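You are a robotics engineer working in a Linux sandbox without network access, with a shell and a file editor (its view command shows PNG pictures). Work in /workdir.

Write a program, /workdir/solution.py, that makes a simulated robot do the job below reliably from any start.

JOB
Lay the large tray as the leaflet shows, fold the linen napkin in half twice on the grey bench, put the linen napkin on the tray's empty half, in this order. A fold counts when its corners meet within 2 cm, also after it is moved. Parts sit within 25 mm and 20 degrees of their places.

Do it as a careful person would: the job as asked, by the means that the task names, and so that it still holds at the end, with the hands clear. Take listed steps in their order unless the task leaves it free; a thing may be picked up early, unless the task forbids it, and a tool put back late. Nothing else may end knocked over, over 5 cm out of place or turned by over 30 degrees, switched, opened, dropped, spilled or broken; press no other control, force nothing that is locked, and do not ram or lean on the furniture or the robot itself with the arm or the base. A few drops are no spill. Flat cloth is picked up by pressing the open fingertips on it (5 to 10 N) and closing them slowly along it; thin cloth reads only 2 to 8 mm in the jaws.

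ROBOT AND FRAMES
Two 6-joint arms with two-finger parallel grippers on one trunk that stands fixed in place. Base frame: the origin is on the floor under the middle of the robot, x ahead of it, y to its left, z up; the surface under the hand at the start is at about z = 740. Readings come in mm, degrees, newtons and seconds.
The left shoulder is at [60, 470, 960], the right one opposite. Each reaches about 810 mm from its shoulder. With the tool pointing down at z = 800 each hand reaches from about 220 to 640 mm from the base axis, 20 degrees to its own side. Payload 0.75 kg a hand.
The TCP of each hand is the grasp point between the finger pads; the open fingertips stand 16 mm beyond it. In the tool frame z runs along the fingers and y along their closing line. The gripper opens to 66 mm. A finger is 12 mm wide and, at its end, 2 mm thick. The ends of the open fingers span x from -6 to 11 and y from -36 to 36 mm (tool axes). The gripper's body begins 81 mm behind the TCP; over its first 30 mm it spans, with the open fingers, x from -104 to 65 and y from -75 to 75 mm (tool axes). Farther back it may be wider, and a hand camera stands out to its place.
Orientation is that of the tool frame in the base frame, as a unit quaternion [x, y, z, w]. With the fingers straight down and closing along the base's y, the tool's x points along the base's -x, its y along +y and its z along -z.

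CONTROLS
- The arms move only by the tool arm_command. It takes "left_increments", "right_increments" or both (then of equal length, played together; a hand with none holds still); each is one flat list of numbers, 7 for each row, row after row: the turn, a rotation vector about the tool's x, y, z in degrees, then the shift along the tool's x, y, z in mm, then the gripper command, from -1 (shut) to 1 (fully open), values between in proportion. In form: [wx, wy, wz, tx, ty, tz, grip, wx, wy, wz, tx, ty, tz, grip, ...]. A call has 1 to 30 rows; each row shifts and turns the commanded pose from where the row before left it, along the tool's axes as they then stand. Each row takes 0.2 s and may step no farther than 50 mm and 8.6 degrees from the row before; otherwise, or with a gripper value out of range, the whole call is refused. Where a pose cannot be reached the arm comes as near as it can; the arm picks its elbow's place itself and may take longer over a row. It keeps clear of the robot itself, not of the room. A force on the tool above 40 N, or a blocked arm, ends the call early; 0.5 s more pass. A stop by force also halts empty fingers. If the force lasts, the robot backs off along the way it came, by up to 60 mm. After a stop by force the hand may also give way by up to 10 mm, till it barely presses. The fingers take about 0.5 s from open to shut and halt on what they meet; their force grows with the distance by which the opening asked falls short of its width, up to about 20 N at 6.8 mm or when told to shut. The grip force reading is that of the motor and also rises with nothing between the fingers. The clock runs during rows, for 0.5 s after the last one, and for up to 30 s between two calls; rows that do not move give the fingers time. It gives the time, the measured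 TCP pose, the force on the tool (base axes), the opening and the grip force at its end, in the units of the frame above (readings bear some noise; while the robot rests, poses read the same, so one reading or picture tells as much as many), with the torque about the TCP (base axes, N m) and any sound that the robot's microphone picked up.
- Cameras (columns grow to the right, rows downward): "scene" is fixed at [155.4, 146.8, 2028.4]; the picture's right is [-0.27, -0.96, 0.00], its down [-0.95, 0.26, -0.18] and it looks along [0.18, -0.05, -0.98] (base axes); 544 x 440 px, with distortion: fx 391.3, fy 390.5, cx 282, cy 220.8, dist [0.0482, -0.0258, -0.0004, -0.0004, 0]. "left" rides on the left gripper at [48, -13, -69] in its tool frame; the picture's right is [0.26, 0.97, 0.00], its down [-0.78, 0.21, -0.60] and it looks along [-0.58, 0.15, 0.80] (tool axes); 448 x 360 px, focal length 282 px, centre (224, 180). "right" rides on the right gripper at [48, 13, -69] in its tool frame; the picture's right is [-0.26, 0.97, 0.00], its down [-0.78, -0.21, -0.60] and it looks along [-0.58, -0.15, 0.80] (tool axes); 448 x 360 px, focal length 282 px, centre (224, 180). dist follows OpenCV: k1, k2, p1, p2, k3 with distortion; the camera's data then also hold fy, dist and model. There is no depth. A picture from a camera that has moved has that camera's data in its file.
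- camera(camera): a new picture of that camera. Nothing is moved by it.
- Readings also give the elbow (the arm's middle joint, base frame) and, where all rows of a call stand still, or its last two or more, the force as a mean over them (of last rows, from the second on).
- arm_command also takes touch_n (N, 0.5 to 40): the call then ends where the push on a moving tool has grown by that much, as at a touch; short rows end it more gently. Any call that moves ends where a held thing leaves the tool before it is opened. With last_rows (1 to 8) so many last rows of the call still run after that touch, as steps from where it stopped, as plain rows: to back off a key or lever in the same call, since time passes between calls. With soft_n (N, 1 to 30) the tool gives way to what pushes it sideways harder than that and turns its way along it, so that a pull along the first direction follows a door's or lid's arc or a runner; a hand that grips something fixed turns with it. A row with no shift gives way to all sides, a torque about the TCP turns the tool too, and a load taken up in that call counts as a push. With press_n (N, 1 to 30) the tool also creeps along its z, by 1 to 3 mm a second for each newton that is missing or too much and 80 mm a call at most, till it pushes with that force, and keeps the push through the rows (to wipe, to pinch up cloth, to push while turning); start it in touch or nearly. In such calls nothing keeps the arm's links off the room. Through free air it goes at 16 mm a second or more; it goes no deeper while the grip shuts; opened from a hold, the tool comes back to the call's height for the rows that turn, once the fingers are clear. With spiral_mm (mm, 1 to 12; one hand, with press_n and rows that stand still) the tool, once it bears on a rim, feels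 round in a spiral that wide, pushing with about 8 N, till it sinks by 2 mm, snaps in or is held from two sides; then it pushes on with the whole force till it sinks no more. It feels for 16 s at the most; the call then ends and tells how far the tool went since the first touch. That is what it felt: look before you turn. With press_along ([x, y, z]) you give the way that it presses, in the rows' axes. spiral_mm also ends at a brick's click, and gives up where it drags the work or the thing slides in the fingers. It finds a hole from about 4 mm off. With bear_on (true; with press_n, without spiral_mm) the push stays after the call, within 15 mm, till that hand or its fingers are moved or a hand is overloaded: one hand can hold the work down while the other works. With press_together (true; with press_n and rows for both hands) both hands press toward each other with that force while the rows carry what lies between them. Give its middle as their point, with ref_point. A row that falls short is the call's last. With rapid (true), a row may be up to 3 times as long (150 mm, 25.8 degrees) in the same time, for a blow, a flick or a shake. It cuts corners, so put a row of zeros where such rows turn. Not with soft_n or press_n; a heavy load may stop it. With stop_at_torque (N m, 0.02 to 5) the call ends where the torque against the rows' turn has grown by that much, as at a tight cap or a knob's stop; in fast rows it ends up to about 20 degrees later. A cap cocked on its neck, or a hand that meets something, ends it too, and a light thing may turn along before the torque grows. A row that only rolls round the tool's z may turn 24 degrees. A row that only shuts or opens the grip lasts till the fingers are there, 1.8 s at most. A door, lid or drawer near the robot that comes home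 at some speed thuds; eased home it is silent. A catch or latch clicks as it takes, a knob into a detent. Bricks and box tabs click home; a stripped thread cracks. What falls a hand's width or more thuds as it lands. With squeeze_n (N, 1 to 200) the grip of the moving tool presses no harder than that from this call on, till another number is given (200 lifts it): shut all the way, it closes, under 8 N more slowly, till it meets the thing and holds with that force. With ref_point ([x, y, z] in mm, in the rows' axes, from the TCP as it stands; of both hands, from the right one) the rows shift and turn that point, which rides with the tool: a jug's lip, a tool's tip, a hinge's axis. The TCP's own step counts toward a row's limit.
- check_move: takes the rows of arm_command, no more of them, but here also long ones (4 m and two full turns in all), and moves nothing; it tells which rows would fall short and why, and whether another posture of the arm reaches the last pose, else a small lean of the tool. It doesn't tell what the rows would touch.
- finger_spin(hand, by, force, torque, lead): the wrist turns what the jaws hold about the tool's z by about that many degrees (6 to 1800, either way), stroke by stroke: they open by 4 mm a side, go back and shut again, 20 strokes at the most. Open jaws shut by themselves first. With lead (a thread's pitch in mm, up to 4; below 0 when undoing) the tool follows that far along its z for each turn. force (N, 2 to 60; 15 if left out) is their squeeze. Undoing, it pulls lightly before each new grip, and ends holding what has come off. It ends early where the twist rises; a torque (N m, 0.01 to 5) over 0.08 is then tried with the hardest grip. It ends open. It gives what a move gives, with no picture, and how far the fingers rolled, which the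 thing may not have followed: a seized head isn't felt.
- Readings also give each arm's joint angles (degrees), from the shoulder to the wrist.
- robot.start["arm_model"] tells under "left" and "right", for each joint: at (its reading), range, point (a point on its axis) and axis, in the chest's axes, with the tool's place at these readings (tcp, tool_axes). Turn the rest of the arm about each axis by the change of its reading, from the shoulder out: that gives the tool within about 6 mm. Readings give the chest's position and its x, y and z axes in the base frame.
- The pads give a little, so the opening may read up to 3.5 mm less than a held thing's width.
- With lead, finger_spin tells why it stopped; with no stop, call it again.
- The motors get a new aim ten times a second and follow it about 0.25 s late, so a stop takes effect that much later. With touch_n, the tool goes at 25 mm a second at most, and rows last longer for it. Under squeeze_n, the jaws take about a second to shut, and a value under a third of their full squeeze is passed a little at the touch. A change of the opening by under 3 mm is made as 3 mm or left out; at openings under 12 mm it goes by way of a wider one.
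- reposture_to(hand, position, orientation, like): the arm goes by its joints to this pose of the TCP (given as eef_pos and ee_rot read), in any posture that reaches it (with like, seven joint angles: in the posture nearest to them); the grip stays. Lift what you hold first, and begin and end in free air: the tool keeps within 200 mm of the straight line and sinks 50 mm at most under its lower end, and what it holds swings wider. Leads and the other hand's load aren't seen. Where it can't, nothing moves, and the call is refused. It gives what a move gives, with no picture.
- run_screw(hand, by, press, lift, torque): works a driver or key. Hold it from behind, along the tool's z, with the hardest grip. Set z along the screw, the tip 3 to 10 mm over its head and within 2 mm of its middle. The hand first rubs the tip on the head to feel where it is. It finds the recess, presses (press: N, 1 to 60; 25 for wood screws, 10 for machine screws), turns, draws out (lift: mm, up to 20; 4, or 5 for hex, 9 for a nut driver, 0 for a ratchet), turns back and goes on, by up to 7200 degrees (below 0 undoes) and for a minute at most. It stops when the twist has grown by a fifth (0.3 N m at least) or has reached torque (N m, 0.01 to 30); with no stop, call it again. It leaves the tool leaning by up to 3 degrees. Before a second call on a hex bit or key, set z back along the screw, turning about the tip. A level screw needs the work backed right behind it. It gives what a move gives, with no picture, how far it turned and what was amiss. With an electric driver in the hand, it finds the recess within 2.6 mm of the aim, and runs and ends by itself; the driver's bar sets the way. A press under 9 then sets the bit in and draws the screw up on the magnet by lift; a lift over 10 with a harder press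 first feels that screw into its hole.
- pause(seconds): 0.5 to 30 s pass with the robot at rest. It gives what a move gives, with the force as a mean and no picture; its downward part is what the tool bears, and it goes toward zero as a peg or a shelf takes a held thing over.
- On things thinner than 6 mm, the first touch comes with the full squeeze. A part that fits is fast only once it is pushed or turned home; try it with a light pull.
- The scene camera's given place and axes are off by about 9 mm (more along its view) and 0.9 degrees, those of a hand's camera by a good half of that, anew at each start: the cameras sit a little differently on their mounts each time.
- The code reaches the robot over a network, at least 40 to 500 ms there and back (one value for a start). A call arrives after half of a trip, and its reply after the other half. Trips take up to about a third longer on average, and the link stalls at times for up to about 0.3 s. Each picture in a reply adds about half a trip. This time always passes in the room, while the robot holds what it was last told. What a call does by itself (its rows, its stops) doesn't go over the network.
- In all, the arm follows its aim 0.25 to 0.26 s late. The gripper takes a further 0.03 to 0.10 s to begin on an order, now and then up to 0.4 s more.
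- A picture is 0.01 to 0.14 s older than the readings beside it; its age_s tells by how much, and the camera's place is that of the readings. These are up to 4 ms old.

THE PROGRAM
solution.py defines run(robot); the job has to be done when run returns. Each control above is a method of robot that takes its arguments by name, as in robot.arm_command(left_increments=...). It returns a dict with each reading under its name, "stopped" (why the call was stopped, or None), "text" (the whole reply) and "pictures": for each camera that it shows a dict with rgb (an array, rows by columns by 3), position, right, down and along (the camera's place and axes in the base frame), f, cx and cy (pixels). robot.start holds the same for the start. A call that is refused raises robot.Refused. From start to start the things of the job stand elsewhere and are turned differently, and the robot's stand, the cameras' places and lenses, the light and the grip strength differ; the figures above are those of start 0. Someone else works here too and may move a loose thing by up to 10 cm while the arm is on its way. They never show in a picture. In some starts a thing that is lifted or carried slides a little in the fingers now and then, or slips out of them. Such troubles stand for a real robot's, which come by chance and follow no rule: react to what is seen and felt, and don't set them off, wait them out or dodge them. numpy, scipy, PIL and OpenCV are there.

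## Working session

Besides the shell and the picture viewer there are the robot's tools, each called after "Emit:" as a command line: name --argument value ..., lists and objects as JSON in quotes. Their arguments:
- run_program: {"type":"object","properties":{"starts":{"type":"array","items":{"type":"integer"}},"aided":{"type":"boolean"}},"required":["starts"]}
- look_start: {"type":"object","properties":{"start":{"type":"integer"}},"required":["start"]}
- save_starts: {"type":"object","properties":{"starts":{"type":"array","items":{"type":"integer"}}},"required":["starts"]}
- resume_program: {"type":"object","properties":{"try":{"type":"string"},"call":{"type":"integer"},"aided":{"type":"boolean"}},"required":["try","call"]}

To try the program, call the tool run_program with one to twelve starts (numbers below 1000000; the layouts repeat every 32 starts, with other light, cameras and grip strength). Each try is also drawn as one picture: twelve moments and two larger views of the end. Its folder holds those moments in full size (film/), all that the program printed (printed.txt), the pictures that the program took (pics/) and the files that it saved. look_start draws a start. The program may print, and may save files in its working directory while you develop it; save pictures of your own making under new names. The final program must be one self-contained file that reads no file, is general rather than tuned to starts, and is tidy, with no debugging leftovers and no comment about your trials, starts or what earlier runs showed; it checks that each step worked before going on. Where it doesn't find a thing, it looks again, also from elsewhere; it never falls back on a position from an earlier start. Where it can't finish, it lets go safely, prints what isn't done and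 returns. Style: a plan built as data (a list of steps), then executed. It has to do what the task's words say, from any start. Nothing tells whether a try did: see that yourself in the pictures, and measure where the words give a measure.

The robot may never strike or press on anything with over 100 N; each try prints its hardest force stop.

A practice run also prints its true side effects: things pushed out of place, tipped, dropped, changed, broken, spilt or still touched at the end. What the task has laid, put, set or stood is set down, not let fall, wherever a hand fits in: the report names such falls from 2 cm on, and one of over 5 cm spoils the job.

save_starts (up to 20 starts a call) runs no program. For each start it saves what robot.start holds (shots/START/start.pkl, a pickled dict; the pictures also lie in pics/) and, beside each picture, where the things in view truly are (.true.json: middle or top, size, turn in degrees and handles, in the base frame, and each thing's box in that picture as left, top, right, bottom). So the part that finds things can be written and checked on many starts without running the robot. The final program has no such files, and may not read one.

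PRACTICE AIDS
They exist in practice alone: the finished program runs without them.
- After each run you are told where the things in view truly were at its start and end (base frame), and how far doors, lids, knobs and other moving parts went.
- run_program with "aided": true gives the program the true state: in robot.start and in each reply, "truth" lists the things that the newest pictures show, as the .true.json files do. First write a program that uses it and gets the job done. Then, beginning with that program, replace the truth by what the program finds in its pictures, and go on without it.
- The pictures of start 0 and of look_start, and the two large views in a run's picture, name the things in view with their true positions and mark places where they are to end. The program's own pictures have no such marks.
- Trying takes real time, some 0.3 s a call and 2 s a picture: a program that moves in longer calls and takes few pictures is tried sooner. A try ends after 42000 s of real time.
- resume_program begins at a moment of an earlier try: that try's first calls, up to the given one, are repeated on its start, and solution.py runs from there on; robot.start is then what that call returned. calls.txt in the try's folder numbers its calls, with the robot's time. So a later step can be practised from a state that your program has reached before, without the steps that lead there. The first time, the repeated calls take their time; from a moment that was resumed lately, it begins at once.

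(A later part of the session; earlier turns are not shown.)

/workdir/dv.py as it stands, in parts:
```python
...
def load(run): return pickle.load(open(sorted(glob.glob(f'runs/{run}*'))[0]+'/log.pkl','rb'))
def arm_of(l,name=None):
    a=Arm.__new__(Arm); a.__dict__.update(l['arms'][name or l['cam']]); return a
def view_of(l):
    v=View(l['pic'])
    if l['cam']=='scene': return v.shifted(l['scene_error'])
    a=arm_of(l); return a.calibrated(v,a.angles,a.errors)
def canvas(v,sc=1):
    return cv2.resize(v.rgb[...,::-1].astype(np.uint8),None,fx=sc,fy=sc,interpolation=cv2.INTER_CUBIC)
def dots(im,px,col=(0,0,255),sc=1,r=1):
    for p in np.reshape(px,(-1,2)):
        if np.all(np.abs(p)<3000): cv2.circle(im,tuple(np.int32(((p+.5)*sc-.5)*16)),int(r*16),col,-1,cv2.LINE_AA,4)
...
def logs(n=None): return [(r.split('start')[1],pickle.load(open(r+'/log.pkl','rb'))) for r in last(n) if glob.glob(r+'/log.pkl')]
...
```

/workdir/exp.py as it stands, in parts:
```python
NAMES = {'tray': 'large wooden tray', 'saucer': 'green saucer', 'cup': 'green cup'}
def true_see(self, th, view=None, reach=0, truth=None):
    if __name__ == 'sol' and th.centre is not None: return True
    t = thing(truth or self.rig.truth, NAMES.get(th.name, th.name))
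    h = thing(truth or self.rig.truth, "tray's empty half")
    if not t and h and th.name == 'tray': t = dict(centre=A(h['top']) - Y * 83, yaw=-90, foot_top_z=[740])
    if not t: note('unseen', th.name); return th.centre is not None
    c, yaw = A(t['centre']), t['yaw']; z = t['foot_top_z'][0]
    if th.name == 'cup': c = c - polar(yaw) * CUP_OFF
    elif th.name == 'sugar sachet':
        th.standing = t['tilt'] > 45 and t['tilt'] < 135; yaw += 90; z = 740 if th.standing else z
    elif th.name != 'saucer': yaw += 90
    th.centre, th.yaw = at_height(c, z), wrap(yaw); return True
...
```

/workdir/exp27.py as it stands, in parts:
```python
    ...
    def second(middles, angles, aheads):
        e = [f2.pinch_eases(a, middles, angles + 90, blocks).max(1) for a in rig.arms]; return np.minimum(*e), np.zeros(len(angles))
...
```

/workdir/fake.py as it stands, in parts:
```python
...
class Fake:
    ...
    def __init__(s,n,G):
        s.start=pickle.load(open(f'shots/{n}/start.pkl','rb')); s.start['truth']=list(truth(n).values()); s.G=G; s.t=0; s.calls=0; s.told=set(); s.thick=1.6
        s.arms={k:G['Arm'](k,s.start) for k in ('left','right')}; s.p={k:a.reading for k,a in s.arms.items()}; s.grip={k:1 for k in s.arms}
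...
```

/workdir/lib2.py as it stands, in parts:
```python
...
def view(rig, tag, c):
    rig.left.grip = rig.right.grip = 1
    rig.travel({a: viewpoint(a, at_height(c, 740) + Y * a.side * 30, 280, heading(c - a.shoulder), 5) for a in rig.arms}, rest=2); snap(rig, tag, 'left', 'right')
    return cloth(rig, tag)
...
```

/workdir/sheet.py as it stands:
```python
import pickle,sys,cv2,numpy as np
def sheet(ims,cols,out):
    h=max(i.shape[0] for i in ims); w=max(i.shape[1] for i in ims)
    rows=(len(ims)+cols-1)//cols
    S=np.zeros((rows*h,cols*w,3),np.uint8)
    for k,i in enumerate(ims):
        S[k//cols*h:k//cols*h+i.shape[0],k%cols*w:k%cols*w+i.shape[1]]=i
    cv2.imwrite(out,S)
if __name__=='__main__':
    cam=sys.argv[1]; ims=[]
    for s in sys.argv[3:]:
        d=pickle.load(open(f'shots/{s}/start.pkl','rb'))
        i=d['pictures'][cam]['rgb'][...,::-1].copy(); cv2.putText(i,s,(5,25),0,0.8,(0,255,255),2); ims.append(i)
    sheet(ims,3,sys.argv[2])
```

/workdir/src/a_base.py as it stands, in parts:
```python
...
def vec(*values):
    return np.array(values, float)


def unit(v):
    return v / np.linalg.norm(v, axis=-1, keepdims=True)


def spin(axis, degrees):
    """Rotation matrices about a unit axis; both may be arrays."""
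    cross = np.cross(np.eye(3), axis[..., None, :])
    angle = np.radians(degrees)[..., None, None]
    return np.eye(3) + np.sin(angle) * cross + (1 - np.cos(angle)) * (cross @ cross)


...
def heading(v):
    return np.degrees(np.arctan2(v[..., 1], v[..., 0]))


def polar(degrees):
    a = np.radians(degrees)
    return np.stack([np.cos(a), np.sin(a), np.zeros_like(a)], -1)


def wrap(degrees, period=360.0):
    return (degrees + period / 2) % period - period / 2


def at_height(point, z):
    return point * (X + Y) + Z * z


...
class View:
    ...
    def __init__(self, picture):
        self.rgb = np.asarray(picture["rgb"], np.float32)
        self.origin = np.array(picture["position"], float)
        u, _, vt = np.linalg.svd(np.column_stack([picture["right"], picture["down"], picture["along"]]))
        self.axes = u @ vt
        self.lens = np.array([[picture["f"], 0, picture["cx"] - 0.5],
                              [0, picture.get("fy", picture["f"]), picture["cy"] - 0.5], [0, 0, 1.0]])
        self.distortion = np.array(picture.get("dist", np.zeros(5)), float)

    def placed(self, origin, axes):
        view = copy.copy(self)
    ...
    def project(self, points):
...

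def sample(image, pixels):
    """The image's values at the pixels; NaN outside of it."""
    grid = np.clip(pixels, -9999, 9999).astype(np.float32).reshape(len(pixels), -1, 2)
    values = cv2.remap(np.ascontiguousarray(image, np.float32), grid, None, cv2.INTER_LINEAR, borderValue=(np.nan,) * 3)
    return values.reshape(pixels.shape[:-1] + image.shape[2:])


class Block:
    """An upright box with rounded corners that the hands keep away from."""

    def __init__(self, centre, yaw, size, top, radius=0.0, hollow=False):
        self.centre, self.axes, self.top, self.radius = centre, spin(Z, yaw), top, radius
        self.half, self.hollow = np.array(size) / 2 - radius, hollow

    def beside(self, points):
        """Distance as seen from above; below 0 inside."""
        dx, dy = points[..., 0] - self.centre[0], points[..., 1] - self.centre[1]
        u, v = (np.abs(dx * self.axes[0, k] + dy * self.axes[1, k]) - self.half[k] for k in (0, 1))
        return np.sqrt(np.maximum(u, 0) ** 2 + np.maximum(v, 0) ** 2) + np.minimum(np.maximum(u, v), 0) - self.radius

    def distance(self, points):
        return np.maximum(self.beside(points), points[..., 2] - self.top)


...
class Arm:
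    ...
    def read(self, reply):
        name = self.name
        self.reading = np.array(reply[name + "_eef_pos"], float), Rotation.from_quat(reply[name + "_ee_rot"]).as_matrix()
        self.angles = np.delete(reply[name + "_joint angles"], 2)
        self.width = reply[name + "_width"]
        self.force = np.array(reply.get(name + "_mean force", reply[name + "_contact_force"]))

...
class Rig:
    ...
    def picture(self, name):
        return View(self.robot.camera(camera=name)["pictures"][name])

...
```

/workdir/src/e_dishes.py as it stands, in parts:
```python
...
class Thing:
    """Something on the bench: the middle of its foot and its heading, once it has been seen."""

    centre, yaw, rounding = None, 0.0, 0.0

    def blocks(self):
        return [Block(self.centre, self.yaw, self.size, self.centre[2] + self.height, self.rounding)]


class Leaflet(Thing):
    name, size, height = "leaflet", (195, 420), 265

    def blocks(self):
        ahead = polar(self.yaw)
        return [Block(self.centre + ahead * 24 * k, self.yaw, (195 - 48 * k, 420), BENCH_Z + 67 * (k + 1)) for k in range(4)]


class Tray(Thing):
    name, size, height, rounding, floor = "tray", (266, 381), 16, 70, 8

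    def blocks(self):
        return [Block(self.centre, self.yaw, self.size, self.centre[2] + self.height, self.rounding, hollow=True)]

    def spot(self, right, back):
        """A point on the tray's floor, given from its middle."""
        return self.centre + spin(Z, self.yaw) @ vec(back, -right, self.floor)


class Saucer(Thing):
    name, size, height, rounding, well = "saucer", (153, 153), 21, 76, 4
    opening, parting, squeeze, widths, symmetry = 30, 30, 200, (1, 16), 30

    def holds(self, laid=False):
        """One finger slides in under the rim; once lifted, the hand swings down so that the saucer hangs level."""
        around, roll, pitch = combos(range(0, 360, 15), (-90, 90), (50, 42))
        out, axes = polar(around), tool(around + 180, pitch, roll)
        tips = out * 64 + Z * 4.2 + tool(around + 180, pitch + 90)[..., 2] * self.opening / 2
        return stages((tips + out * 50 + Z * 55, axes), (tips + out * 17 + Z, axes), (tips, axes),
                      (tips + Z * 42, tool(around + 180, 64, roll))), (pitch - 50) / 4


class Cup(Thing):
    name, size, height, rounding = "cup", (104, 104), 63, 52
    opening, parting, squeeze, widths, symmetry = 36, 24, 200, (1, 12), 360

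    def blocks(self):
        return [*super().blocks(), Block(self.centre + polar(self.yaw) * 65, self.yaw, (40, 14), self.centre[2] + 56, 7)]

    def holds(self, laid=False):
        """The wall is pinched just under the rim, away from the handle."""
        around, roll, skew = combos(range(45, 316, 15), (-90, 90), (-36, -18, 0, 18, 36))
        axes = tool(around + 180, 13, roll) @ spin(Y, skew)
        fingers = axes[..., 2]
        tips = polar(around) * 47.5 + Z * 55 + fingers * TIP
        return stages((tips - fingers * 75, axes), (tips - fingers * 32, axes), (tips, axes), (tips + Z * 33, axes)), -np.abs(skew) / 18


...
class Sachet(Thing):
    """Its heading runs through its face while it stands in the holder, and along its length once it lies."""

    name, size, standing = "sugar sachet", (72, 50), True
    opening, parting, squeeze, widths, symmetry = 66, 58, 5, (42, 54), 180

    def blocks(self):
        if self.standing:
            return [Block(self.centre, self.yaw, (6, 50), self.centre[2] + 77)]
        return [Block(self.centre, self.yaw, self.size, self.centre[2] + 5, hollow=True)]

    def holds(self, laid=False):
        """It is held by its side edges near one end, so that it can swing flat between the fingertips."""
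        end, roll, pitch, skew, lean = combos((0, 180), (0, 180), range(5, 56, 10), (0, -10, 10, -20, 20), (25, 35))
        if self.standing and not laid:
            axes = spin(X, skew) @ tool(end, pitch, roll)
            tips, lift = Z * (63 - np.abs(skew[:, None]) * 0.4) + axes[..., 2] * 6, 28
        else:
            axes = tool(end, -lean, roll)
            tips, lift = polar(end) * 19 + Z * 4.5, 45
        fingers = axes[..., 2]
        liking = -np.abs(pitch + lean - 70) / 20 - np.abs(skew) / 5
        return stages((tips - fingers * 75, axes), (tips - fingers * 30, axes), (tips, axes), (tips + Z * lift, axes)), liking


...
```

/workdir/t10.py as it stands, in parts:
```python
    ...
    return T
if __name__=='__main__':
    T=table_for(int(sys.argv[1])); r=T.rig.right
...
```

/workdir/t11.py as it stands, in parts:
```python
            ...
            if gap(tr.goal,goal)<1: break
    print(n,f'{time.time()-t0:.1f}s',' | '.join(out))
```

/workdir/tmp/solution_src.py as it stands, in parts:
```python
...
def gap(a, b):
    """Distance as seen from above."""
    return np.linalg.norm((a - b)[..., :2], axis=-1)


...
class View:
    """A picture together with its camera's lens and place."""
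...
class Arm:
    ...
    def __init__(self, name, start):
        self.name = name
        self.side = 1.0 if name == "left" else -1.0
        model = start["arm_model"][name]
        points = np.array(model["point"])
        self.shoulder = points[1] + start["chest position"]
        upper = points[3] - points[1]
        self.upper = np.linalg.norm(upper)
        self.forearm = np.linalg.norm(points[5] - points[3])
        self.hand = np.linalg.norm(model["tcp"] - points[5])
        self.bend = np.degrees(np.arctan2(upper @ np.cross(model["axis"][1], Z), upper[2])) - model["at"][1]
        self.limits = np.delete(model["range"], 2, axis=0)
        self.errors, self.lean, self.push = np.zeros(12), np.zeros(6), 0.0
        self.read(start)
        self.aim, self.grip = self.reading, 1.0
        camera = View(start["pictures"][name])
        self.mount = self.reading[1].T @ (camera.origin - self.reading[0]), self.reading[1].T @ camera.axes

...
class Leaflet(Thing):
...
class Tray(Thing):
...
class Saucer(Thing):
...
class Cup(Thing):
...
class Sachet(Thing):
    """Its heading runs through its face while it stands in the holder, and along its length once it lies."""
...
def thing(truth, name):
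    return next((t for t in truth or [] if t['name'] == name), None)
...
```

View /workdir/tmp/a.png

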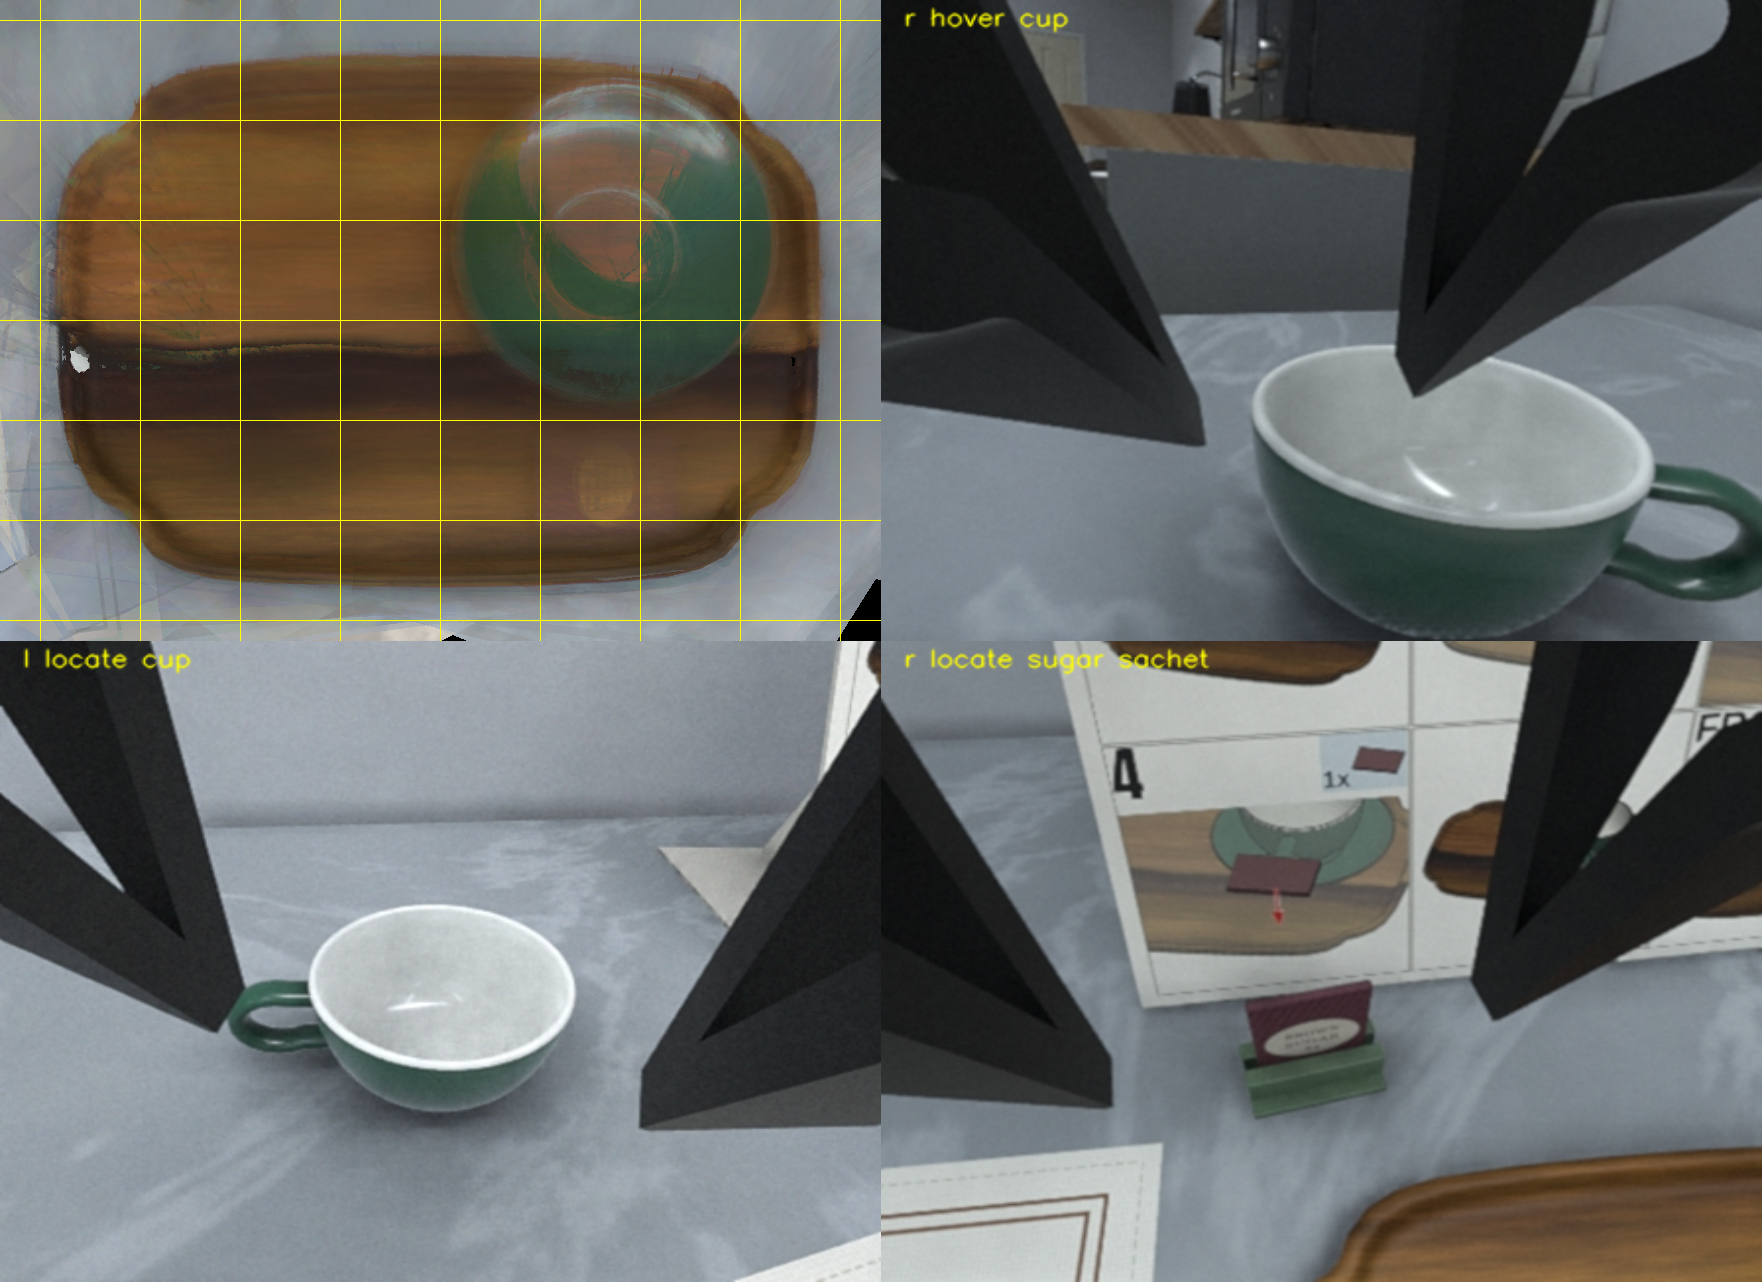

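```bash
cd /workdir && cp -r src src_028 && cp exp.py exp28.py && cat > src/b_see.py <<'E'


def ramp(values, low, high):
    return np.clip((values - low) / (high - low), 0, 1)


def colours(rgb):
    """How green, maroon, wooden and light each pixel is; NaN where the dark robot hides the view."""
    level = np.log(cv2.GaussianBlur(rgb, (0, 0), 0.6) + 4)
    light, tint = level.mean(2), level[..., ::2] - level[..., 1:2]
    plain = (np.linalg.norm(tint, axis=2) < 0.2) & (light > 4.4)
    red, blue = np.moveaxis(tint - (np.median(tint[plain], axis=0) if plain.any() else 0), 2, 0)
    hidden = ndimage.binary_opening((light < 4.0) & (np.hypot(red, blue) < 0.16), iterations=2)
    maps = {"green": ramp(-red - 0.4 * blue, 0.1, 0.3), "maroon": ramp(red, 0.15, 0.35) * ramp(blue, -0.15, 0),
            "wood": ramp(red - 0.5 * blue, 0.15, 0.35), "light": light / 0.25}
    hidden = ndimage.binary_dilation(hidden, iterations=2)
    return {"grey": ramp(light, 4.2, 4.5) * ramp(np.hypot(red, blue), 0.2, 0.1),
            **{name: np.where(hidden, np.nan, values) for name, values in maps.items()}}


def grid(centre, reach, cell, z):
    xs, ys = (np.arange(-(r // cell), r // cell + 1) * cell + c for c, r in zip(centre[:2], np.broadcast_to(reach, 2)))
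    return np.stack([*np.meshgrid(xs, ys, indexing="ij"), np.full((len(xs), len(ys)), z)], -1).reshape(-1, 3)


def rectangle(length, width, z=0.0):
    return vec((1, 1, 1), (-1, 1, 1), (-1, -1, 1), (1, -1, 1)) * vec(length / 2, width / 2, z)


def sides(corners, count, face=Z):
    """Points on the sides of a polygon that runs counter-clockwise round its face, and the ways out of it there."""
    ends = np.roll(corners, -1, axis=0)
    t = (np.arange(count)[:, None] + 0.5) / count
    points = corners[:, None] * (1 - t) + ends[:, None] * t
    return points.reshape(-1, 3), np.repeat(np.cross(unit(ends - corners), face), count, axis=0)


def circle(radius, z):
    out = polar(np.arange(0, 360, 10.0))
    return out * radius + Z * z, out


def contrast(view, colour, insides, outsides):
    """By how much, from -1 to 1, the colour is stronger at the first points than at the second."""
    inside, outside = (sample(view.colours[colour], view.project(points)) for points in (insides, outsides))
    return np.nan_to_num(np.clip(inside - outside, -1, 1))


def fit(view, edges, places, yaws, step):
    """Score, place and heading with which edges, given as (points, ways out, colour, weight), match the view best."""
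    def score(places, yaw, depth):
        total = 0
        for points, outs, colour, weight in edges:
            ends = (places[:, None] + (points + outs * shift) @ spin(Z, yaw).T for shift in (-depth, depth))
            total += weight * contrast(view, colour, *ends).mean(1)
        return total / sum(abs(edge[3]) for edge in edges)

    def best(places, yaws, depth):
        scores = np.array([score(places, yaw, depth) for yaw in yaws])
        yaw, place = np.unravel_index(scores.argmax(), scores.shape)
        return scores.max(), places[place], yaws[yaw]

    places = places[np.isfinite(sample(view.rgb, view.project(places))[:, 0])]
    if not len(places):
        return 0.0, None, None
    _, place, yaw = best(places, yaws, step)
    pixel, turns = np.linalg.norm(place - view.origin) / view.lens[0, 0], np.ptp(yaws[:2]) * vec(0, -1, 1, -2, 2)
    for scale in 0.5 ** np.arange(1, 5):
        _, place, yaw = best(grid(place, 2.1 * step * scale, step * scale, place[2]),
                             np.unique(yaw + turns * scale), max(step * scale, 0.8 * pixel))
    return score(place[None], yaw, max(2.5, 1.5 * pixel))[0], place, yaw
E
python3 - <<'E'
import re
s=open('/workdir/src/a_base.py').read()
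s=s.replace('''        self.distortion = np.array(picture.get("dist", np.zeros(5)), float)
''','''        self.distortion = np.array(picture.get("dist", np.zeros(5)), float)
        self.colours = colours(self.rgb)
''')
open('/workdir/src/a_base.py','w').write(s)
s=open('/workdir/src/e_dishes.py').read()
s=s.replace('''    centre, yaw, rounding = None, 0.0, 0.0

''','''    centre, yaw, rounding = None, 0.0, 0.0

    def find(self, view, centre, reach, z):
        """Score, foot and heading of what looks most like the thing within reach of the centre."""
        return fit(view, self.edges(), grid(centre, reach, self.step, z), np.array(self.yaws, float), self.step)

''')
s=s.replace('''    name, size, height = "leaflet", (195, 420), 265

''','''    name, size, height, step, yaws = "leaflet", (195, 420), 265, 8, range(-24, 25, 2)

    def edges(self):
        corners = rectangle(193, 420) + vec(1, 0, 0, 1)[:, None] * Z * self.height
        return [(*sides(corners, 10, unit(vec(-self.height, 0, 193))), "light", 1)]

''')
s=s.replace('''    name, size, height, rounding, floor = "tray", (266, 381), 16, 70, 8

''','''    name, size, height, rounding, floor, step, yaws = "tray", (266, 381), 16, 70, 8, 14, range(-90, 90, 5)

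    def edges(self):
        quarter = vec((132, 35, 15), (128, 110, 15), (120, 137, 15), (95, 158, 15), (80, 178, 15), (55, 188, 15))
        half = np.r_[quarter, quarter[::-1] * vec(-1, 1, 1)]
        return [(*sides(np.r_[half, half * vec(-1, -1, 1)], 2), "wood", 1)]

''')
s=s.replace('''"saucer", (153, 153), 21, 76, 4
    opening, parting, squeeze, widths, symmetry = 30, 30, 200, (1, 16), 30
''','''"saucer", (153, 153), 21, 76, 7
    opening, parting, squeeze, widths, symmetry, step, yaws = 30, 30, 200, (1, 16), 30, 10, [0]

    def edges(self):
        return [(*circle(74, 20), "green", 1)]
''')
s=s.replace('''    opening, parting, squeeze, widths, symmetry = 36, 24, 200, (1, 12), 360
''','''    opening, parting, squeeze, widths, symmetry, step, yaws = 36, 24, 200, (1, 12), 360, 6, [0]

    def edges(self):
        return [(*circle(52, 61), "light", 1), (*circle(52, 61), "green", -1)]

    def handle(self, view, centre):
        """How clearly the handle stands out from the cup, and its heading."""
        yaws, bow = np.arange(0, 360.0, 2), np.radians(np.arange(-90, 91, 15))
        ring = np.c_[68 + 13 * np.cos(bow), 0 * bow, 37 + 14 * np.sin(bow)]
        points = [centre + ring @ np.swapaxes(spin(Z, yaws + aside), 1, 2) for aside in (0, -16, 16)]
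        scores = sum(contrast(view, "green", points[0], beside).mean(1) for beside in points[1:]) / 2
        scores = ndimage.gaussian_filter1d(scores, 1.5, mode="wrap")
        return scores.max(), wrap(yaws[scores.argmax()])
''')
s=s.replace('''    opening, parting, squeeze, widths, symmetry = 66, 58, 5, (42, 54), 180
''','''    opening, parting, squeeze, widths, symmetry, step, yaws = 66, 58, 5, (42, 54), 180, 5, range(-90, 90, 10)

    def edges(self):
        if not self.standing:
            return [(*sides(rectangle(72, 50, 3), 8), "maroon", 1)]
        points, outs = sides(vec((0, -25, 24), (0, 25, 24), (0, 25, 77), (0, -25, 77)), 8, X)
        return [(points[12:28], outs[12:28], "maroon", 2), (*sides(rectangle(40, 64, 8), 5), "green", 1)]
''')
open('/workdir/src/e_dishes.py','w').write(s)
E
cat > t12.py <<'E'
from dv import *
N={'tray':'large wooden tray','saucer':'green saucer','cup':'green cup','sachet':'sugar sachet','leaflet':'leaflet'}
def truth_of(T,k):
    t=thing(T,N[k])
    if not t: return None
    c,yaw=np.array(t['centre']),t['yaw']; z=t['foot_top_z'][0]; st=False
    if k=='cup': c=c-polar(yaw)*16.5
    elif k=='sachet': st=80<t['tilt']<100; yaw+=90; z=740 if st else z
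    elif k!='saucer': yaw+=90
    return at_height(c,z),yaw,st
K=dict(tray=Tray,saucer=Saucer,cup=Cup,sachet=Sachet,leaflet=Leaflet)
if __name__=='__main__':
  k=sys.argv[1]; bad=[]
  for s,L in logs('028'):
    out=[]
    for i,l in enumerate(L):
        if not (l['tag'].endswith(k) or l['tag']=='final' and l['cam']!='scene' or l['tag']=='start') or i>45: continue
        tr=truth_of(l['truth'],k)
        if not tr: continue
        th=K[k](); th.standing=tr[2]; v=view_of(l); t0=time.time()
        sc,p,yaw=th.find(v,*((vec(560,-100),(330,750)) if l['tag']=='start' else (tr[0]+vec(20,-30,0),120)),tr[0][2])
        extra=''
        if k=='cup': h,yaw=th.handle(v,p); extra=f'h{h:.2f}'
        e=(p-tr[0])[:2]; dy=0 if k=='saucer' else wrap(yaw-tr[1],360 if k=='cup' else 180)
        out.append(f"{i}{l['tag'][0]} {sc:.2f}({e[0]:.0f},{e[1]:.0f},{dy:.0f}){extra}")
    print(s,' '.join(out),f'{time.time()-t0:.1f}s')
E
for k in tray saucer cup sachet leaflet; do echo $k; python3 t12.py $k; done
```

```text
tray
0 0s 0.99(0,3,0) 1l 0.28(2,1,0) 33f 0.64(1,2,0) 0.1s
1 0s 0.98(-1,4,0) 1l 0.23(-50,-8,46) 30f 0.68(-1,1,0) 0.1s
2 9s 0.97(-3,1,0) 10l 0.35(-8,-4,-0) 39f 0.63(-6,-3,1) 0.1s
3 1l 0.38(-0,3,1) 35f 0.32(2,1,1) 0.1s
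4 9s 0.92(1,8,0) 10l 0.41(5,5,0) 0.1s
5 0s 0.98(-1,-1,0) 1l 0.34(-3,-3,-1) 30f 0.68(-3,-4,-0) 0.1s
6 9s 0.92(4,3,0) 10l 0.41(6,-1,-1) 39f 0.53(4,1,0) 0.1s
7 9s 0.93(-3,1,1) 10l 0.36(-11,3,1) 0.1s
8 9s 0.97(-1,-2,0) 10l 0.23(-52,-11,41) 39f 0.62(-5,-4,0) 0.1s
9 0s 0.98(5,2,-0) 1l 0.40(7,1,-1) 0.1s
11 0s 0.87(64,2,2) 1l 0.18(-5,-5,-3) 30f 0.66(-1,-4,0) 0.1s
15 9s 0.63(1,2,0) 10l 0.37(1,2,0) 44f 0.68(1,3,1) 0.1s
saucer
0 0s 0.94(-1,0,0) 2l 0.88(-1,1,0) 3h 0.17(14,38,0) 7l 0.91(0,2,0) 8h 0.58(-2,4,0) 12l 0.76(2,2,0) 33f 0.51(2,2,0) 0.0s
1 0s 0.88(-0,0,0) 2l 0.71(-1,2,0) 3h 0.17(18,41,0) 7l 0.85(0,2,0) 8h 0.53(-4,5,0) 12l 0.69(0,1,0) 30f 0.51(0,1,0) 0.0s
2 9s 0.89(-3,-3,0) 11l 0.78(-1,-2,0) 12h 0.14(0,-5,0) 16l 0.83(-2,-2,0) 17h 0.30(-6,2,0) 21l 0.68(-6,-4,0) 39f 0.60(-5,-3,0) 0.0s
3 0s 0.85(3,-5,0) 2l 0.79(0,-1,0) 3h 0.14(-1,-1,0) 7l 0.87(-4,1,0) 8h 0.45(-2,-2,0) 12l 0.81(-2,1,0) 35f 0.63(-3,-1,0) 0.0s
4 9s 0.90(2,5,0) 11l 0.84(-2,5,0) 12h 0.26(-1,8,0) 16l 0.68(7,6,0) 0.0s
5 0s 0.88(1,-5,0) 2l 0.78(2,-3,0) 3h 0.11(-17,18,0) 7l 0.88(1,-4,0) 8h 0.42(-1,-1,0) 12l 0.76(-2,-4,0) 30f 0.54(-2,-4,0) 0.0s
6 9s 0.86(4,-2,0) 11l 0.77(2,-2,0) 12h 0.34(5,-6,0) 16l 0.75(5,1,0) 39f 0.42(5,0,0) 0.0s
7 9s 0.89(-8,-5,0) 11l 0.88(-6,-3,0) 12h 0.27(-9,-1,0) 16l 0.62(-6,0,0) 0.0s
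8 9s 0.88(2,-4,0) 11l 0.76(2,-4,0) 12h 0.37(6,0,0) 16l 0.74(-6,-6,0) 17h 0.45(-8,-2,0) 21l 0.73(-7,-6,0) 39f 0.61(-5,-4,0) 0.0s
9 0s 0.88(8,1,0) 2l 0.85(7,1,0) 3h 0.15(8,-1,0) 7l 0.87(6,1,0) 8h 0.39(8,3,0) 12l 0.77(8,1,0) 0.0s
11 0s 0.87(41,-2,0) 2l 0.89(1,-2,0) 3h 0.10(-18,15,0) 7l 0.86(-1,-2,0) 8h 0.40(-2,-1,0) 12l 0.68(1,-2,0) 30f 0.57(-1,-3,0) 0.0s
15 9s 0.80(-5,2,0) 11l 0.89(-4,1,0) 12h 0.22(-4,1,0) 16l 0.87(-2,2,0) 17h 0.39(-4,3,0) 21l 0.75(2,2,0) 22h 0.47(1,1,0) 26l 0.75(2,2,0) 44f 0.22(11,2,0) 0.0s
cup
0 0s 0.53(-3,3,1)h0.67 13l 0.57(1,3,-1)h0.71 14h 0.31(-2,5,-1)h0.76 16l 0.60(3,4,0)h0.62 17h 0.24(2,2,-60)h0.00 21l 0.13(11,10,8)h0.52 22h 0.10(-65,-86,-106)h0.00 26l 0.75(2,2,0)h0.54 33f 0.52(1,4,3)h0.35 0.0s
1 0s 0.52(0,1,0)h0.51 13l 0.54(-2,1,-2)h0.66 14h 0.27(-2,2,-2)h0.79 18l 0.07(56,-100,-26)h0.00 19h 0.07(28,-72,-26)h0.00 23l 0.75(-1,3,0)h0.42 30f 0.42(-1,3,2)h0.56 0.0s
2 9s 0.52(-5,-1,1)h0.71 22l 0.54(-3,-4,-1)h0.86 23h 0.43(-4,-4,7)h0.01 27l 0.26(-2,-2,-1)h0.31 28h 0.29(-1,-1,-3)h0.43 32l 0.48(-8,-4,27)h0.21 39f 0.32(-7,-1,32)h0.25 0.0s
3 0s 0.52(-5,-7,-1)h0.69 13l 0.58(-3,-3,-3)h0.80 14h 0.31(-4,-3,-3)h0.83 18l 0.54(-3,0,-2)h0.70 19h 0.38(-4,-1,0)h0.59 23l 0.43(-4,2,-16)h0.19 35f 0.48(-4,-0,-44)h0.21 0.0s
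4 9s 0.53(1,6,0)h0.80 17l 0.52(-4,8,2)h0.76 18h 0.24(-1,8,0)h0.44 22l 0.45(-1,6,0)h0.55 23h 0.35(-2,6,4)h0.37 27l 0.71(9,6,1)h0.50 0.0s
5 0s 0.53(0,-3,0)h0.64 13l 0.57(2,-3,0)h0.69 14h 0.43(0,-4,-46)h0.00 18l 0.08(25,-70,-82)h0.26 19h 0.12(21,-86,-50)h0.23 23l 0.75(-4,-4,0)h0.18 30f 0.44(-2,-3,2)h0.40 0.0s
6 9s 0.54(2,-2,0)h0.58 17l 0.58(4,0,0)h0.67 18h 0.44(2,-1,4)h0.06 22l 0.42(3,-0,0)h0.49 23h 0.36(4,0,2)h0.33 27l 0.75(6,0,1)h0.62 39f 0.47(8,1,3)h0.33 0.0s
7 9s 0.52(-9,-2,1)h0.64 17l 0.51(-6,-3,1)h0.55 18h 0.52(-8,0,3)h0.46 22l 0.73(-8,1,2)h0.17 0.0s
8 9s 0.53(-0,-5,0)h0.80 22l 0.53(2,-3,0)h0.88 23h 0.22(2,-5,-164)h0.00 27l 0.12(43,-3,-166)h0.00 28h 0.09(-97,-48,-100)h0.63 32l 0.44(-8,-6,28)h0.20 39f 0.25(-5,-4,-56)h0.23 0.0s
9 0s 0.52(6,1,0)h0.75 13l 0.62(7,0,0)h0.67 14h 0.18(6,1,74)h0.00 18l 0.16(53,69,78)h0.00 19h 0.09(-89,27,78)h0.00 23l 0.76(7,1,0)h0.51 0.0s
11 0s 0.53(44,3,3)h0.62 13l 0.54(1,-3,3)h0.76 14h 0.25(-3,-2,1)h0.35 18l 0.13(66,-58,-99)h0.05 19h 0.10(-96,24,77)h0.00 23l 0.74(-1,-3,0)h0.27 30f 0.44(-2,-2,3)h0.38 0.0s
15 9s 0.54(-5,5,-2)h0.32 27l 0.55(-4,3,0)h0.57 28h 0.41(-6,3,-30)h0.00 32l 0.10(89,-93,-75)h0.34 33h 0.11(-33,-30,-59)h0.00 37l 0.63(2,2,0)h0.85 44f 0.48(1,3,2)h0.79 0.0s
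sachet
leafletTraceback (most recent call last):
  File "/workdir/t12.py", line 21, in <module>
    sc,p,yaw=th.find(v,*((vec(560,-100),(330,750)) if l['tag']=='start' else (tr[0]+vec(20,-30,0),120)),tr[0][2])
             ~~~~~~~^^^^^^^^^^^^^^^^^^^^^^^^^^^^^^^^^^^^^^^^^^^^^^^^^^^^^^^^^^^^^^^^^^^^^^^^^^^^^^^^^^^^^^^^^^^^^
  File "solution_src", line 667, in find
  File "solution_src", line 423, in fit
  File "solution_src", line 133, in sample
cv2.error: OpenCV(4.12.0) /io/opencv/modules/imgproc/src/imgwarp.cpp:1713: error: (-215:Assertion failed) dst.cols < SHRT_MAX && dst.rows < SHRT_MAX && src.cols < SHRT_MAX && src.rows < SHRT_MAX in function 'remap'

Traceback (most recent call last):
  File "/workdir/t12.py", line 26, in <module>
    print(s,' '.join(out),f'{time.time()-t0:.1f}s')
                                         ^^
NameError: name 't0' is not defined. Did you mean: 'tr'?
```

```bash
cd /workdir && python3 - <<'E'
s=open('/workdir/src/a_base.py').read()
a=s.index('def sample('); b=s.index('class Block')
s=s[:a]+'''def sample(image, pixels):
    """The image's values at the pixels; NaN outside of it."""
    flat = np.clip(pixels, -9999, 9999).astype(np.float32).reshape(-1, 1, 2)
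    values = [cv2.remap(image.astype(np.float32), part, None, cv2.INTER_LINEAR, borderValue=(np.nan,) * 3)
              for part in np.array_split(flat, len(flat) // 30000 + 1)]
    return np.concatenate(values).reshape(pixels.shape[:-1] + image.shape[2:])


'''+s[b:]
open('/workdir/src/a_base.py','w').write(s)
E
sed -i "s/  k=sys.argv\[1\]; bad=\[\]/  k=sys.argv[1]; t0=0/" t12.py; for k in sachet leaflet; do echo $k; python3 t12.py $k; done
cat > t13.py <<'E'
from dv import *
ims=[]
for s,L in logs('028'):
    for cam in ('left','right'):
        l=[l for l in L if l['cam']==cam and l['tag'].startswith('locate')][0]; v=view_of(l); a=arm_of(l); p,m=v.tool
        im=canvas(v,3); pts=p+np.array([(x,y*(a.width/2+t),16) for x in (-6,6) for y in (-1,1) for t in (0,2)])@m.T
        px=v.project(pts); dots(im,px,sc=3,r=2)
        for k in (0,2):
            c=(v.project(p+m@vec(0,(k-1)*34,16))*3).astype(int); ims.append(cv2.getRectSubPix(im,(130,170),tuple(map(float,c))))
            cv2.putText(ims[-1],s+cam[0],(3,12),0,.45,(0,255,255))
sheet(ims,12,'tmp/a.png')
E
python3 t13.py
```

```text
sachet
0 0s 0.34(-0,3,4) 27l 0.81(2,2,-0) 28h 0.76(3,2,0) 32l 0.99(2,1,0) 33f 1.00(2,1,0) 0.2s
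1 0s 0.60(-3,3,6) 24l 0.83(0,2,1) 25h 0.75(2,1,1) 29l 1.00(-0,1,-1) 30f 1.00(0,1,0) 0.2s
2 9s 0.59(-5,-0,7) 33l 0.83(-6,-6,0) 34h 0.67(-8,-4,0) 38l 1.00(-6,-3,1) 39f 1.00(-5,-3,1) 0.2s
3 0s 0.50(-10,-1,2) 24l 0.75(-2,2,1) 25h 0.70(-0,1,-1) 29l 0.99(-1,1,0) 30h 0.65(-4,-0,0) 34l 0.99(-2,1,-1) 35f 0.90(-4,1,-1) 0.1s
4 9s 0.58(-1,7,-2) 28l 0.82(4,9,0) 29h 0.77(4,7,-0) 33l 1.00(-1,7,0) 34h 0.69(0,6,0) 38l 1.00(-1,7,-0) 39h 0.69(1,7,0) 43l 0.99(-1,7,0) 44h 0.97(-0,7,0) 0.2s
5 0s 0.40(-3,-2,4) 24l 0.82(0,-5,-1) 25h 0.72(1,-5,-0) 29l 0.99(-2,-3,-1) 30f 1.00(-2,-3,0) 0.2s
6 9s 0.51(2,-1,2) 28l 0.80(5,1,0) 29h 0.74(4,1,-0) 33l 0.97(2,1,0) 34h 0.99(3,-2,0) 38l 0.99(6,-0,-0) 39f 0.99(5,-0,0) 0.2s
7 9s 0.57(-7,1,2) 23l 0.82(-8,-2,-1) 24h 0.73(-8,-2,1) 28l 0.97(-8,-2,0) 29h 0.95(-8,-2,0) 33l 0.97(-7,-2,1) 34h 1.00(-8,-2,1) 36l 0.95(-8,-1,1) 37h 1.00(-8,-1,1) 39l 0.89(-8,0,1) 40h 0.93(-7,0,0) 42l 1.00(-5,-1,0) 43h 0.76(-7,-0,1) 0.2s
8 9s 0.65(-1,-2,-2) 33l 0.81(-2,-8,-1) 34h 0.72(-4,-8,-0) 38l 1.00(-7,-4,0) 39f 1.00(-5,-4,0) 0.2s
9 0s 0.60(4,1,1) 24l 0.81(8,2,0) 25h 0.78(8,2,0) 29l 1.00(7,2,0) 30h 1.00(6,2,0) 34l 1.00(7,1,-0) 35h 0.57(6,2,-0) 39l 1.00(7,1,-0) 40h 0.60(6,2,-0) 44l 1.00(6,2,0) 45h 0.62(6,2,1) 0.1s
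11 0s 0.53(58,6,6) 24l 0.82(-1,-2,-0) 25h 0.80(0,-4,0) 29l 0.97(-1,-3,-0) 30f 0.99(-1,-2,-0) 0.2s
15 9s 0.66(-2,2,-2) 38l 0.77(0,3,-1) 39h 0.69(-0,2,0) 43l 0.98(2,1,1) 44f 0.99(2,1,1) 0.2s
leaflet
0  1798743298.0s
1  1798743298.0s
2  1798743298.0s
3  1798743298.0s
4  1798743298.0s
5  1798743298.0s
6  1798743298.0s
7  1798743298.0s
8  1798743298.0s
9  1798743298.0s
11  1798743298.0s
15  1798743298.0s
```

View /workdir/tmp/a.png

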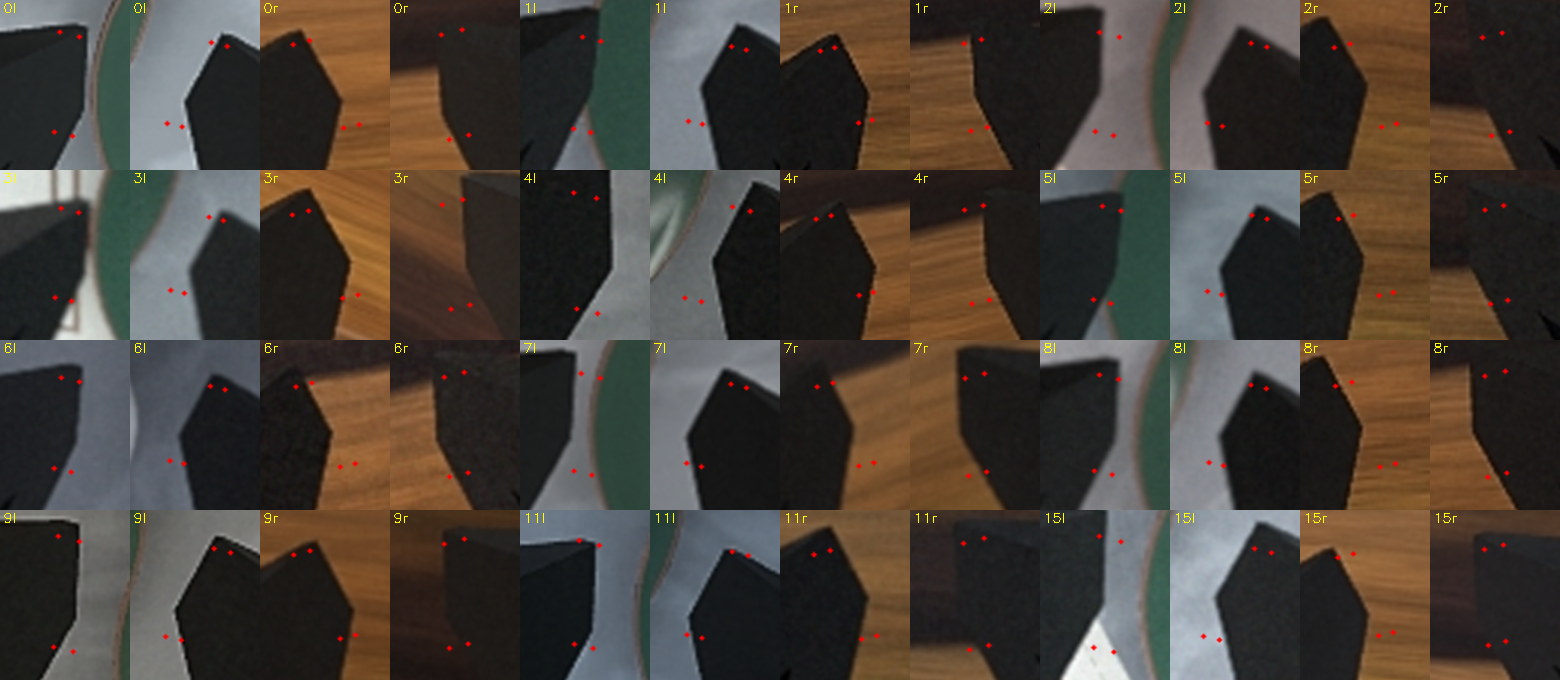

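```bash
cd /workdir && cat > an15.py <<'E'
from dv import *
seen={}
for f in sorted(glob.glob('runs/*/log.pkl')):
    r=f.split('/')[1]
    if int(r[:3])<14: continue
    L=pickle.load(open(f,'rb')); prev={}; cur=''
    for i,l in enumerate(L):
        if l['tag'].startswith(('locate','hover')): cur=l['tag']
        for n in ('large wooden tray','green cup','green saucer','sugar sachet','sugar holder','leaflet'):
            t=thing(l.get('truth'),n)
            if not t: continue
            v=np.r_[t['centre'][:2],t['yaw']]; d=gap(v,prev.get(n,v))
            if d>25 and not (n.split()[-1] in cur and (l['tag'] in('over','down') or l['tag'].startswith('locate') and L[i-1]['tag']=='down')): print(r,i,l['tag'],n,prev[n],v)
            prev[n]=v
E
python3 an15.py | head -50
cat > t14.py <<'E'
from dv import *
from t12 import truth_of
import json
for n in list(range(16))+[32,33,34,35,36,37,38,39,160]:
    st=pickle.load(open(f'shots/{n}/start.pkl','rb')); v=View(st['pictures']['scene']); T=[]
    for f in glob.glob(f'shots/{n}/pics/*.true.json'):
        d=json.load(open(f)); T+=d if isinstance(d,list) else d.get('things',d)
    out=[]
    for k,th in (('leaflet',Leaflet()),('tray',Tray()),('saucer',Saucer()),('cup',Cup()),('sachet',Sachet())):
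        sc,p,yaw=th.find(v,vec(560,-100),(330,750),740.); tr=truth_of(T,k)
        out.append(f"{k} {sc:.2f} "+(f"e{(p-tr[0])[:2].round().astype(int)} {wrap(yaw-tr[1],180)*(k not in('cup','saucer')):.0f}" if tr else f"@{p[:2].round().astype(int)} {yaw:.0f}"))
    print(n,' | '.join(out))
E
python3 t14.py
```

```text
028_start0 15 shut green cup [639. 252. 117.] [733. 255. 110.]
028_start15 35 over large wooden tray [ 440. -315.  -90.] [ 451. -352.  -90.]
028_start15 35 over green saucer [ 471. -404.  180.] [ 493. -487. -180.]
028_start15 36 down green saucer [ 493. -487. -180.] [ 501. -512. -177.]
028_start7 35 shut sugar sachet [ 438.   -5. -170.] [ 466.    5. -177.]
028_start7 38 shut sugar sachet [ 479.   -2. -175.] [ 508.    6. -180.]
028_start7 42 locate sugar sachet sugar sachet [519. -13. 171.] [501. -48. 166.]
0 leaflet 0.60 e[-26  -4] -1 | tray 0.64 e[-21   1] 1 | saucer 0.88 e[-20  -6] 0 | cup 0.53 e[-27  -5] 0 | sachet 0.34 e[-26   3] 4
1 leaflet 0.64 e[-12   6] -0 | tray 0.80 e[22 -9] 1 | saucer 0.89 e[ 7 -3] -0 | cup 0.52 e[11  2] -0 | sachet 0.62 e[22 -3] 6
2 leaflet 0.71 @[ 742 -179] 8 | tray 0.98 @[ 432 -340] 0 | saucer 0.82 e[-10 -26] -0 | cup 0.52 e[-16 -25] 0 | sachet 0.60 e[-10 -23] 7
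3 leaflet 0.57 e[-24   6] 1 | tray 0.71 e[13 -3] 1 | saucer 0.68 e[ 9 -5] 0 | cup 0.51 e[10 -3] 0 | sachet 0.50 e[10 -1] 1
4 leaflet 0.62 @[ 791 -416] 2 | tray 0.69 e[3 2] -2 | saucer 0.33 e[ 15 -10] -0 | cup 0.37 e[ 11 -12] 0 | sachet 0.57 e[-1 -6] -2
5 leaflet 0.65 @[ 746 -340] -4 | tray 0.68 e[-2  7] 0 | saucer 0.90 e[-4  7] -0 | cup 0.53 e[-1  9] -0 | sachet 0.42 e[-4  7] 4
6 leaflet 0.66 @[ 788 -456] 6 | tray 0.80 e[ 8 14] -1 | saucer 0.89 e[14 15] -0 | cup 0.52 e[16 15] 0 | sachet 0.54 e[ 9 12] -0
7 leaflet 0.58 @[ 778 -476] 4 | tray 0.84 e[-4 -2] 0 | saucer 0.58 e[ 0 -3] 0 | cup 0.53 e[-1 -3] 0 | sachet 0.58 e[-5 -3] 1
8 leaflet 0.38 e[-474  174] -7 | tray 0.43 e[  2 -13] -1 | saucer 0.90 e[ 8 -4] 0 | cup 0.29 e[ 308 -431] 0 | sachet 0.72 e[ 14 -18] 0
9 leaflet 0.58 @[ 814 -278] -5 | tray 0.84 @[ 462 -300] 0 | saucer 0.91 e[16 23] 0 | cup 0.51 e[21 26] 0 | sachet 0.63 e[22 19] 2
10 leaflet 0.50 e[-6 20] 0 | tray 0.67 e[-8 20] 1 | saucer 0.47 e[-14  21] 0 | cup 0.34 e[-14  24] 0 | sachet 0.56 e[-10  22] 6
11 leaflet 0.48 e[-54  16] -0 | tray 0.61 e[-11  13] -0 | saucer 0.88 e[-7  9] 0 | cup 0.52 e[-9  7] 0 | sachet 0.35 e[-13   8] 2
12 leaflet 0.40 e[-23   6] -0 | tray 0.54 e[-26   3] -1 | saucer 0.58 e[-28   4] 0 | cup 0.52 e[-26   2] 0 | sachet 0.60 e[-25   2] 4
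13 leaflet 0.50 e[24 14] 0 | tray 0.72 e[22 12] 1 | saucer 0.63 e[13  8] -0 | cup 0.35 e[11 12] -0 | sachet 0.66 e[19 14] 2
14 leaflet 0.61 @[ 774 -331] 2 | tray 0.70 e[-19  -8] 2 | saucer 0.86 e[-33  -7] 0 | cup 0.52 e[-33  -6] -0 | sachet 0.50 e[-21  -2] 4
15 leaflet 0.45 @[ 832 -245] -7 | tray 0.49 @[ 472 -319] -2 | saucer 0.82 e[43  6] 0 | cup 0.51 e[44  2] -0 | sachet 0.69 e[36 -4] -3
32 leaflet 0.69 e[-58  -7] 0 | tray 0.64 e[-19 -18] 0 | saucer 0.87 e[-22 -21] 0 | cup 0.53 e[-26 -19] 0 | sachet 0.37 e[-21 -20] 1
33 leaflet 0.55 e[-32  -8] -0 | tray 0.94 e[  4 -12] -0 | saucer 0.90 e[  8 -13] -0 | cup 0.53 e[  8 -13] -0 | sachet 0.35 e[  4 -16] -1
34 leaflet 0.59 @[ 773 -174] 4 | tray 0.60 e[  5 -17] -1 | saucer 0.96 e[  2 -13] -0 | cup 0.53 e[  5 -11] 0 | sachet 0.65 e[ 12 -24] 2
35 leaflet 0.67 @[ 734 -152] -8 | tray 0.94 @[ 406 -150] 1 | saucer 0.62 e[ 6 18] 0 | cup 0.52 e[12 23] 0 | sachet 0.60 e[13 19] -3
36 leaflet 0.54 @[ 774 -408] 0 | tray 0.56 e[12 -2] -0 | saucer 0.44 e[9 0] -0 | cup 0.52 e[9 1] 0 | sachet 0.66 e[15 -4] 1
37 leaflet 0.45 @[ 793 -350] -2 | tray 0.62 e[ 6 -4] 2 | saucer 0.44 e[-5 -2] -0 | cup 0.43 e[-2  3] -0 | sachet 0.61 e[1 1] 3
38 leaflet 0.48 e[-12   9] -1 | tray 0.63 e[21 14] -1 | saucer 0.92 e[20 15] -0 | cup 0.52 e[26 18] 0 | sachet 0.57 e[24 11] 3
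39 leaflet 0.46 e[-9  6] -2 | tray 0.87 e[-11  27] 1 | saucer 0.53 e[-2 13] 0 | cup 0.52 e[-8 16] 0 | sachet 0.55 e[-16  24] 8
160 leaflet 0.45 e[-50  18] 1 | tray 0.71 e[-5  0] 2 | saucer 0.55 e[-19  -8] 0 | cup 0.53 e[-25  -2] 0 | sachet 0.41 e[-11   4] 4
```

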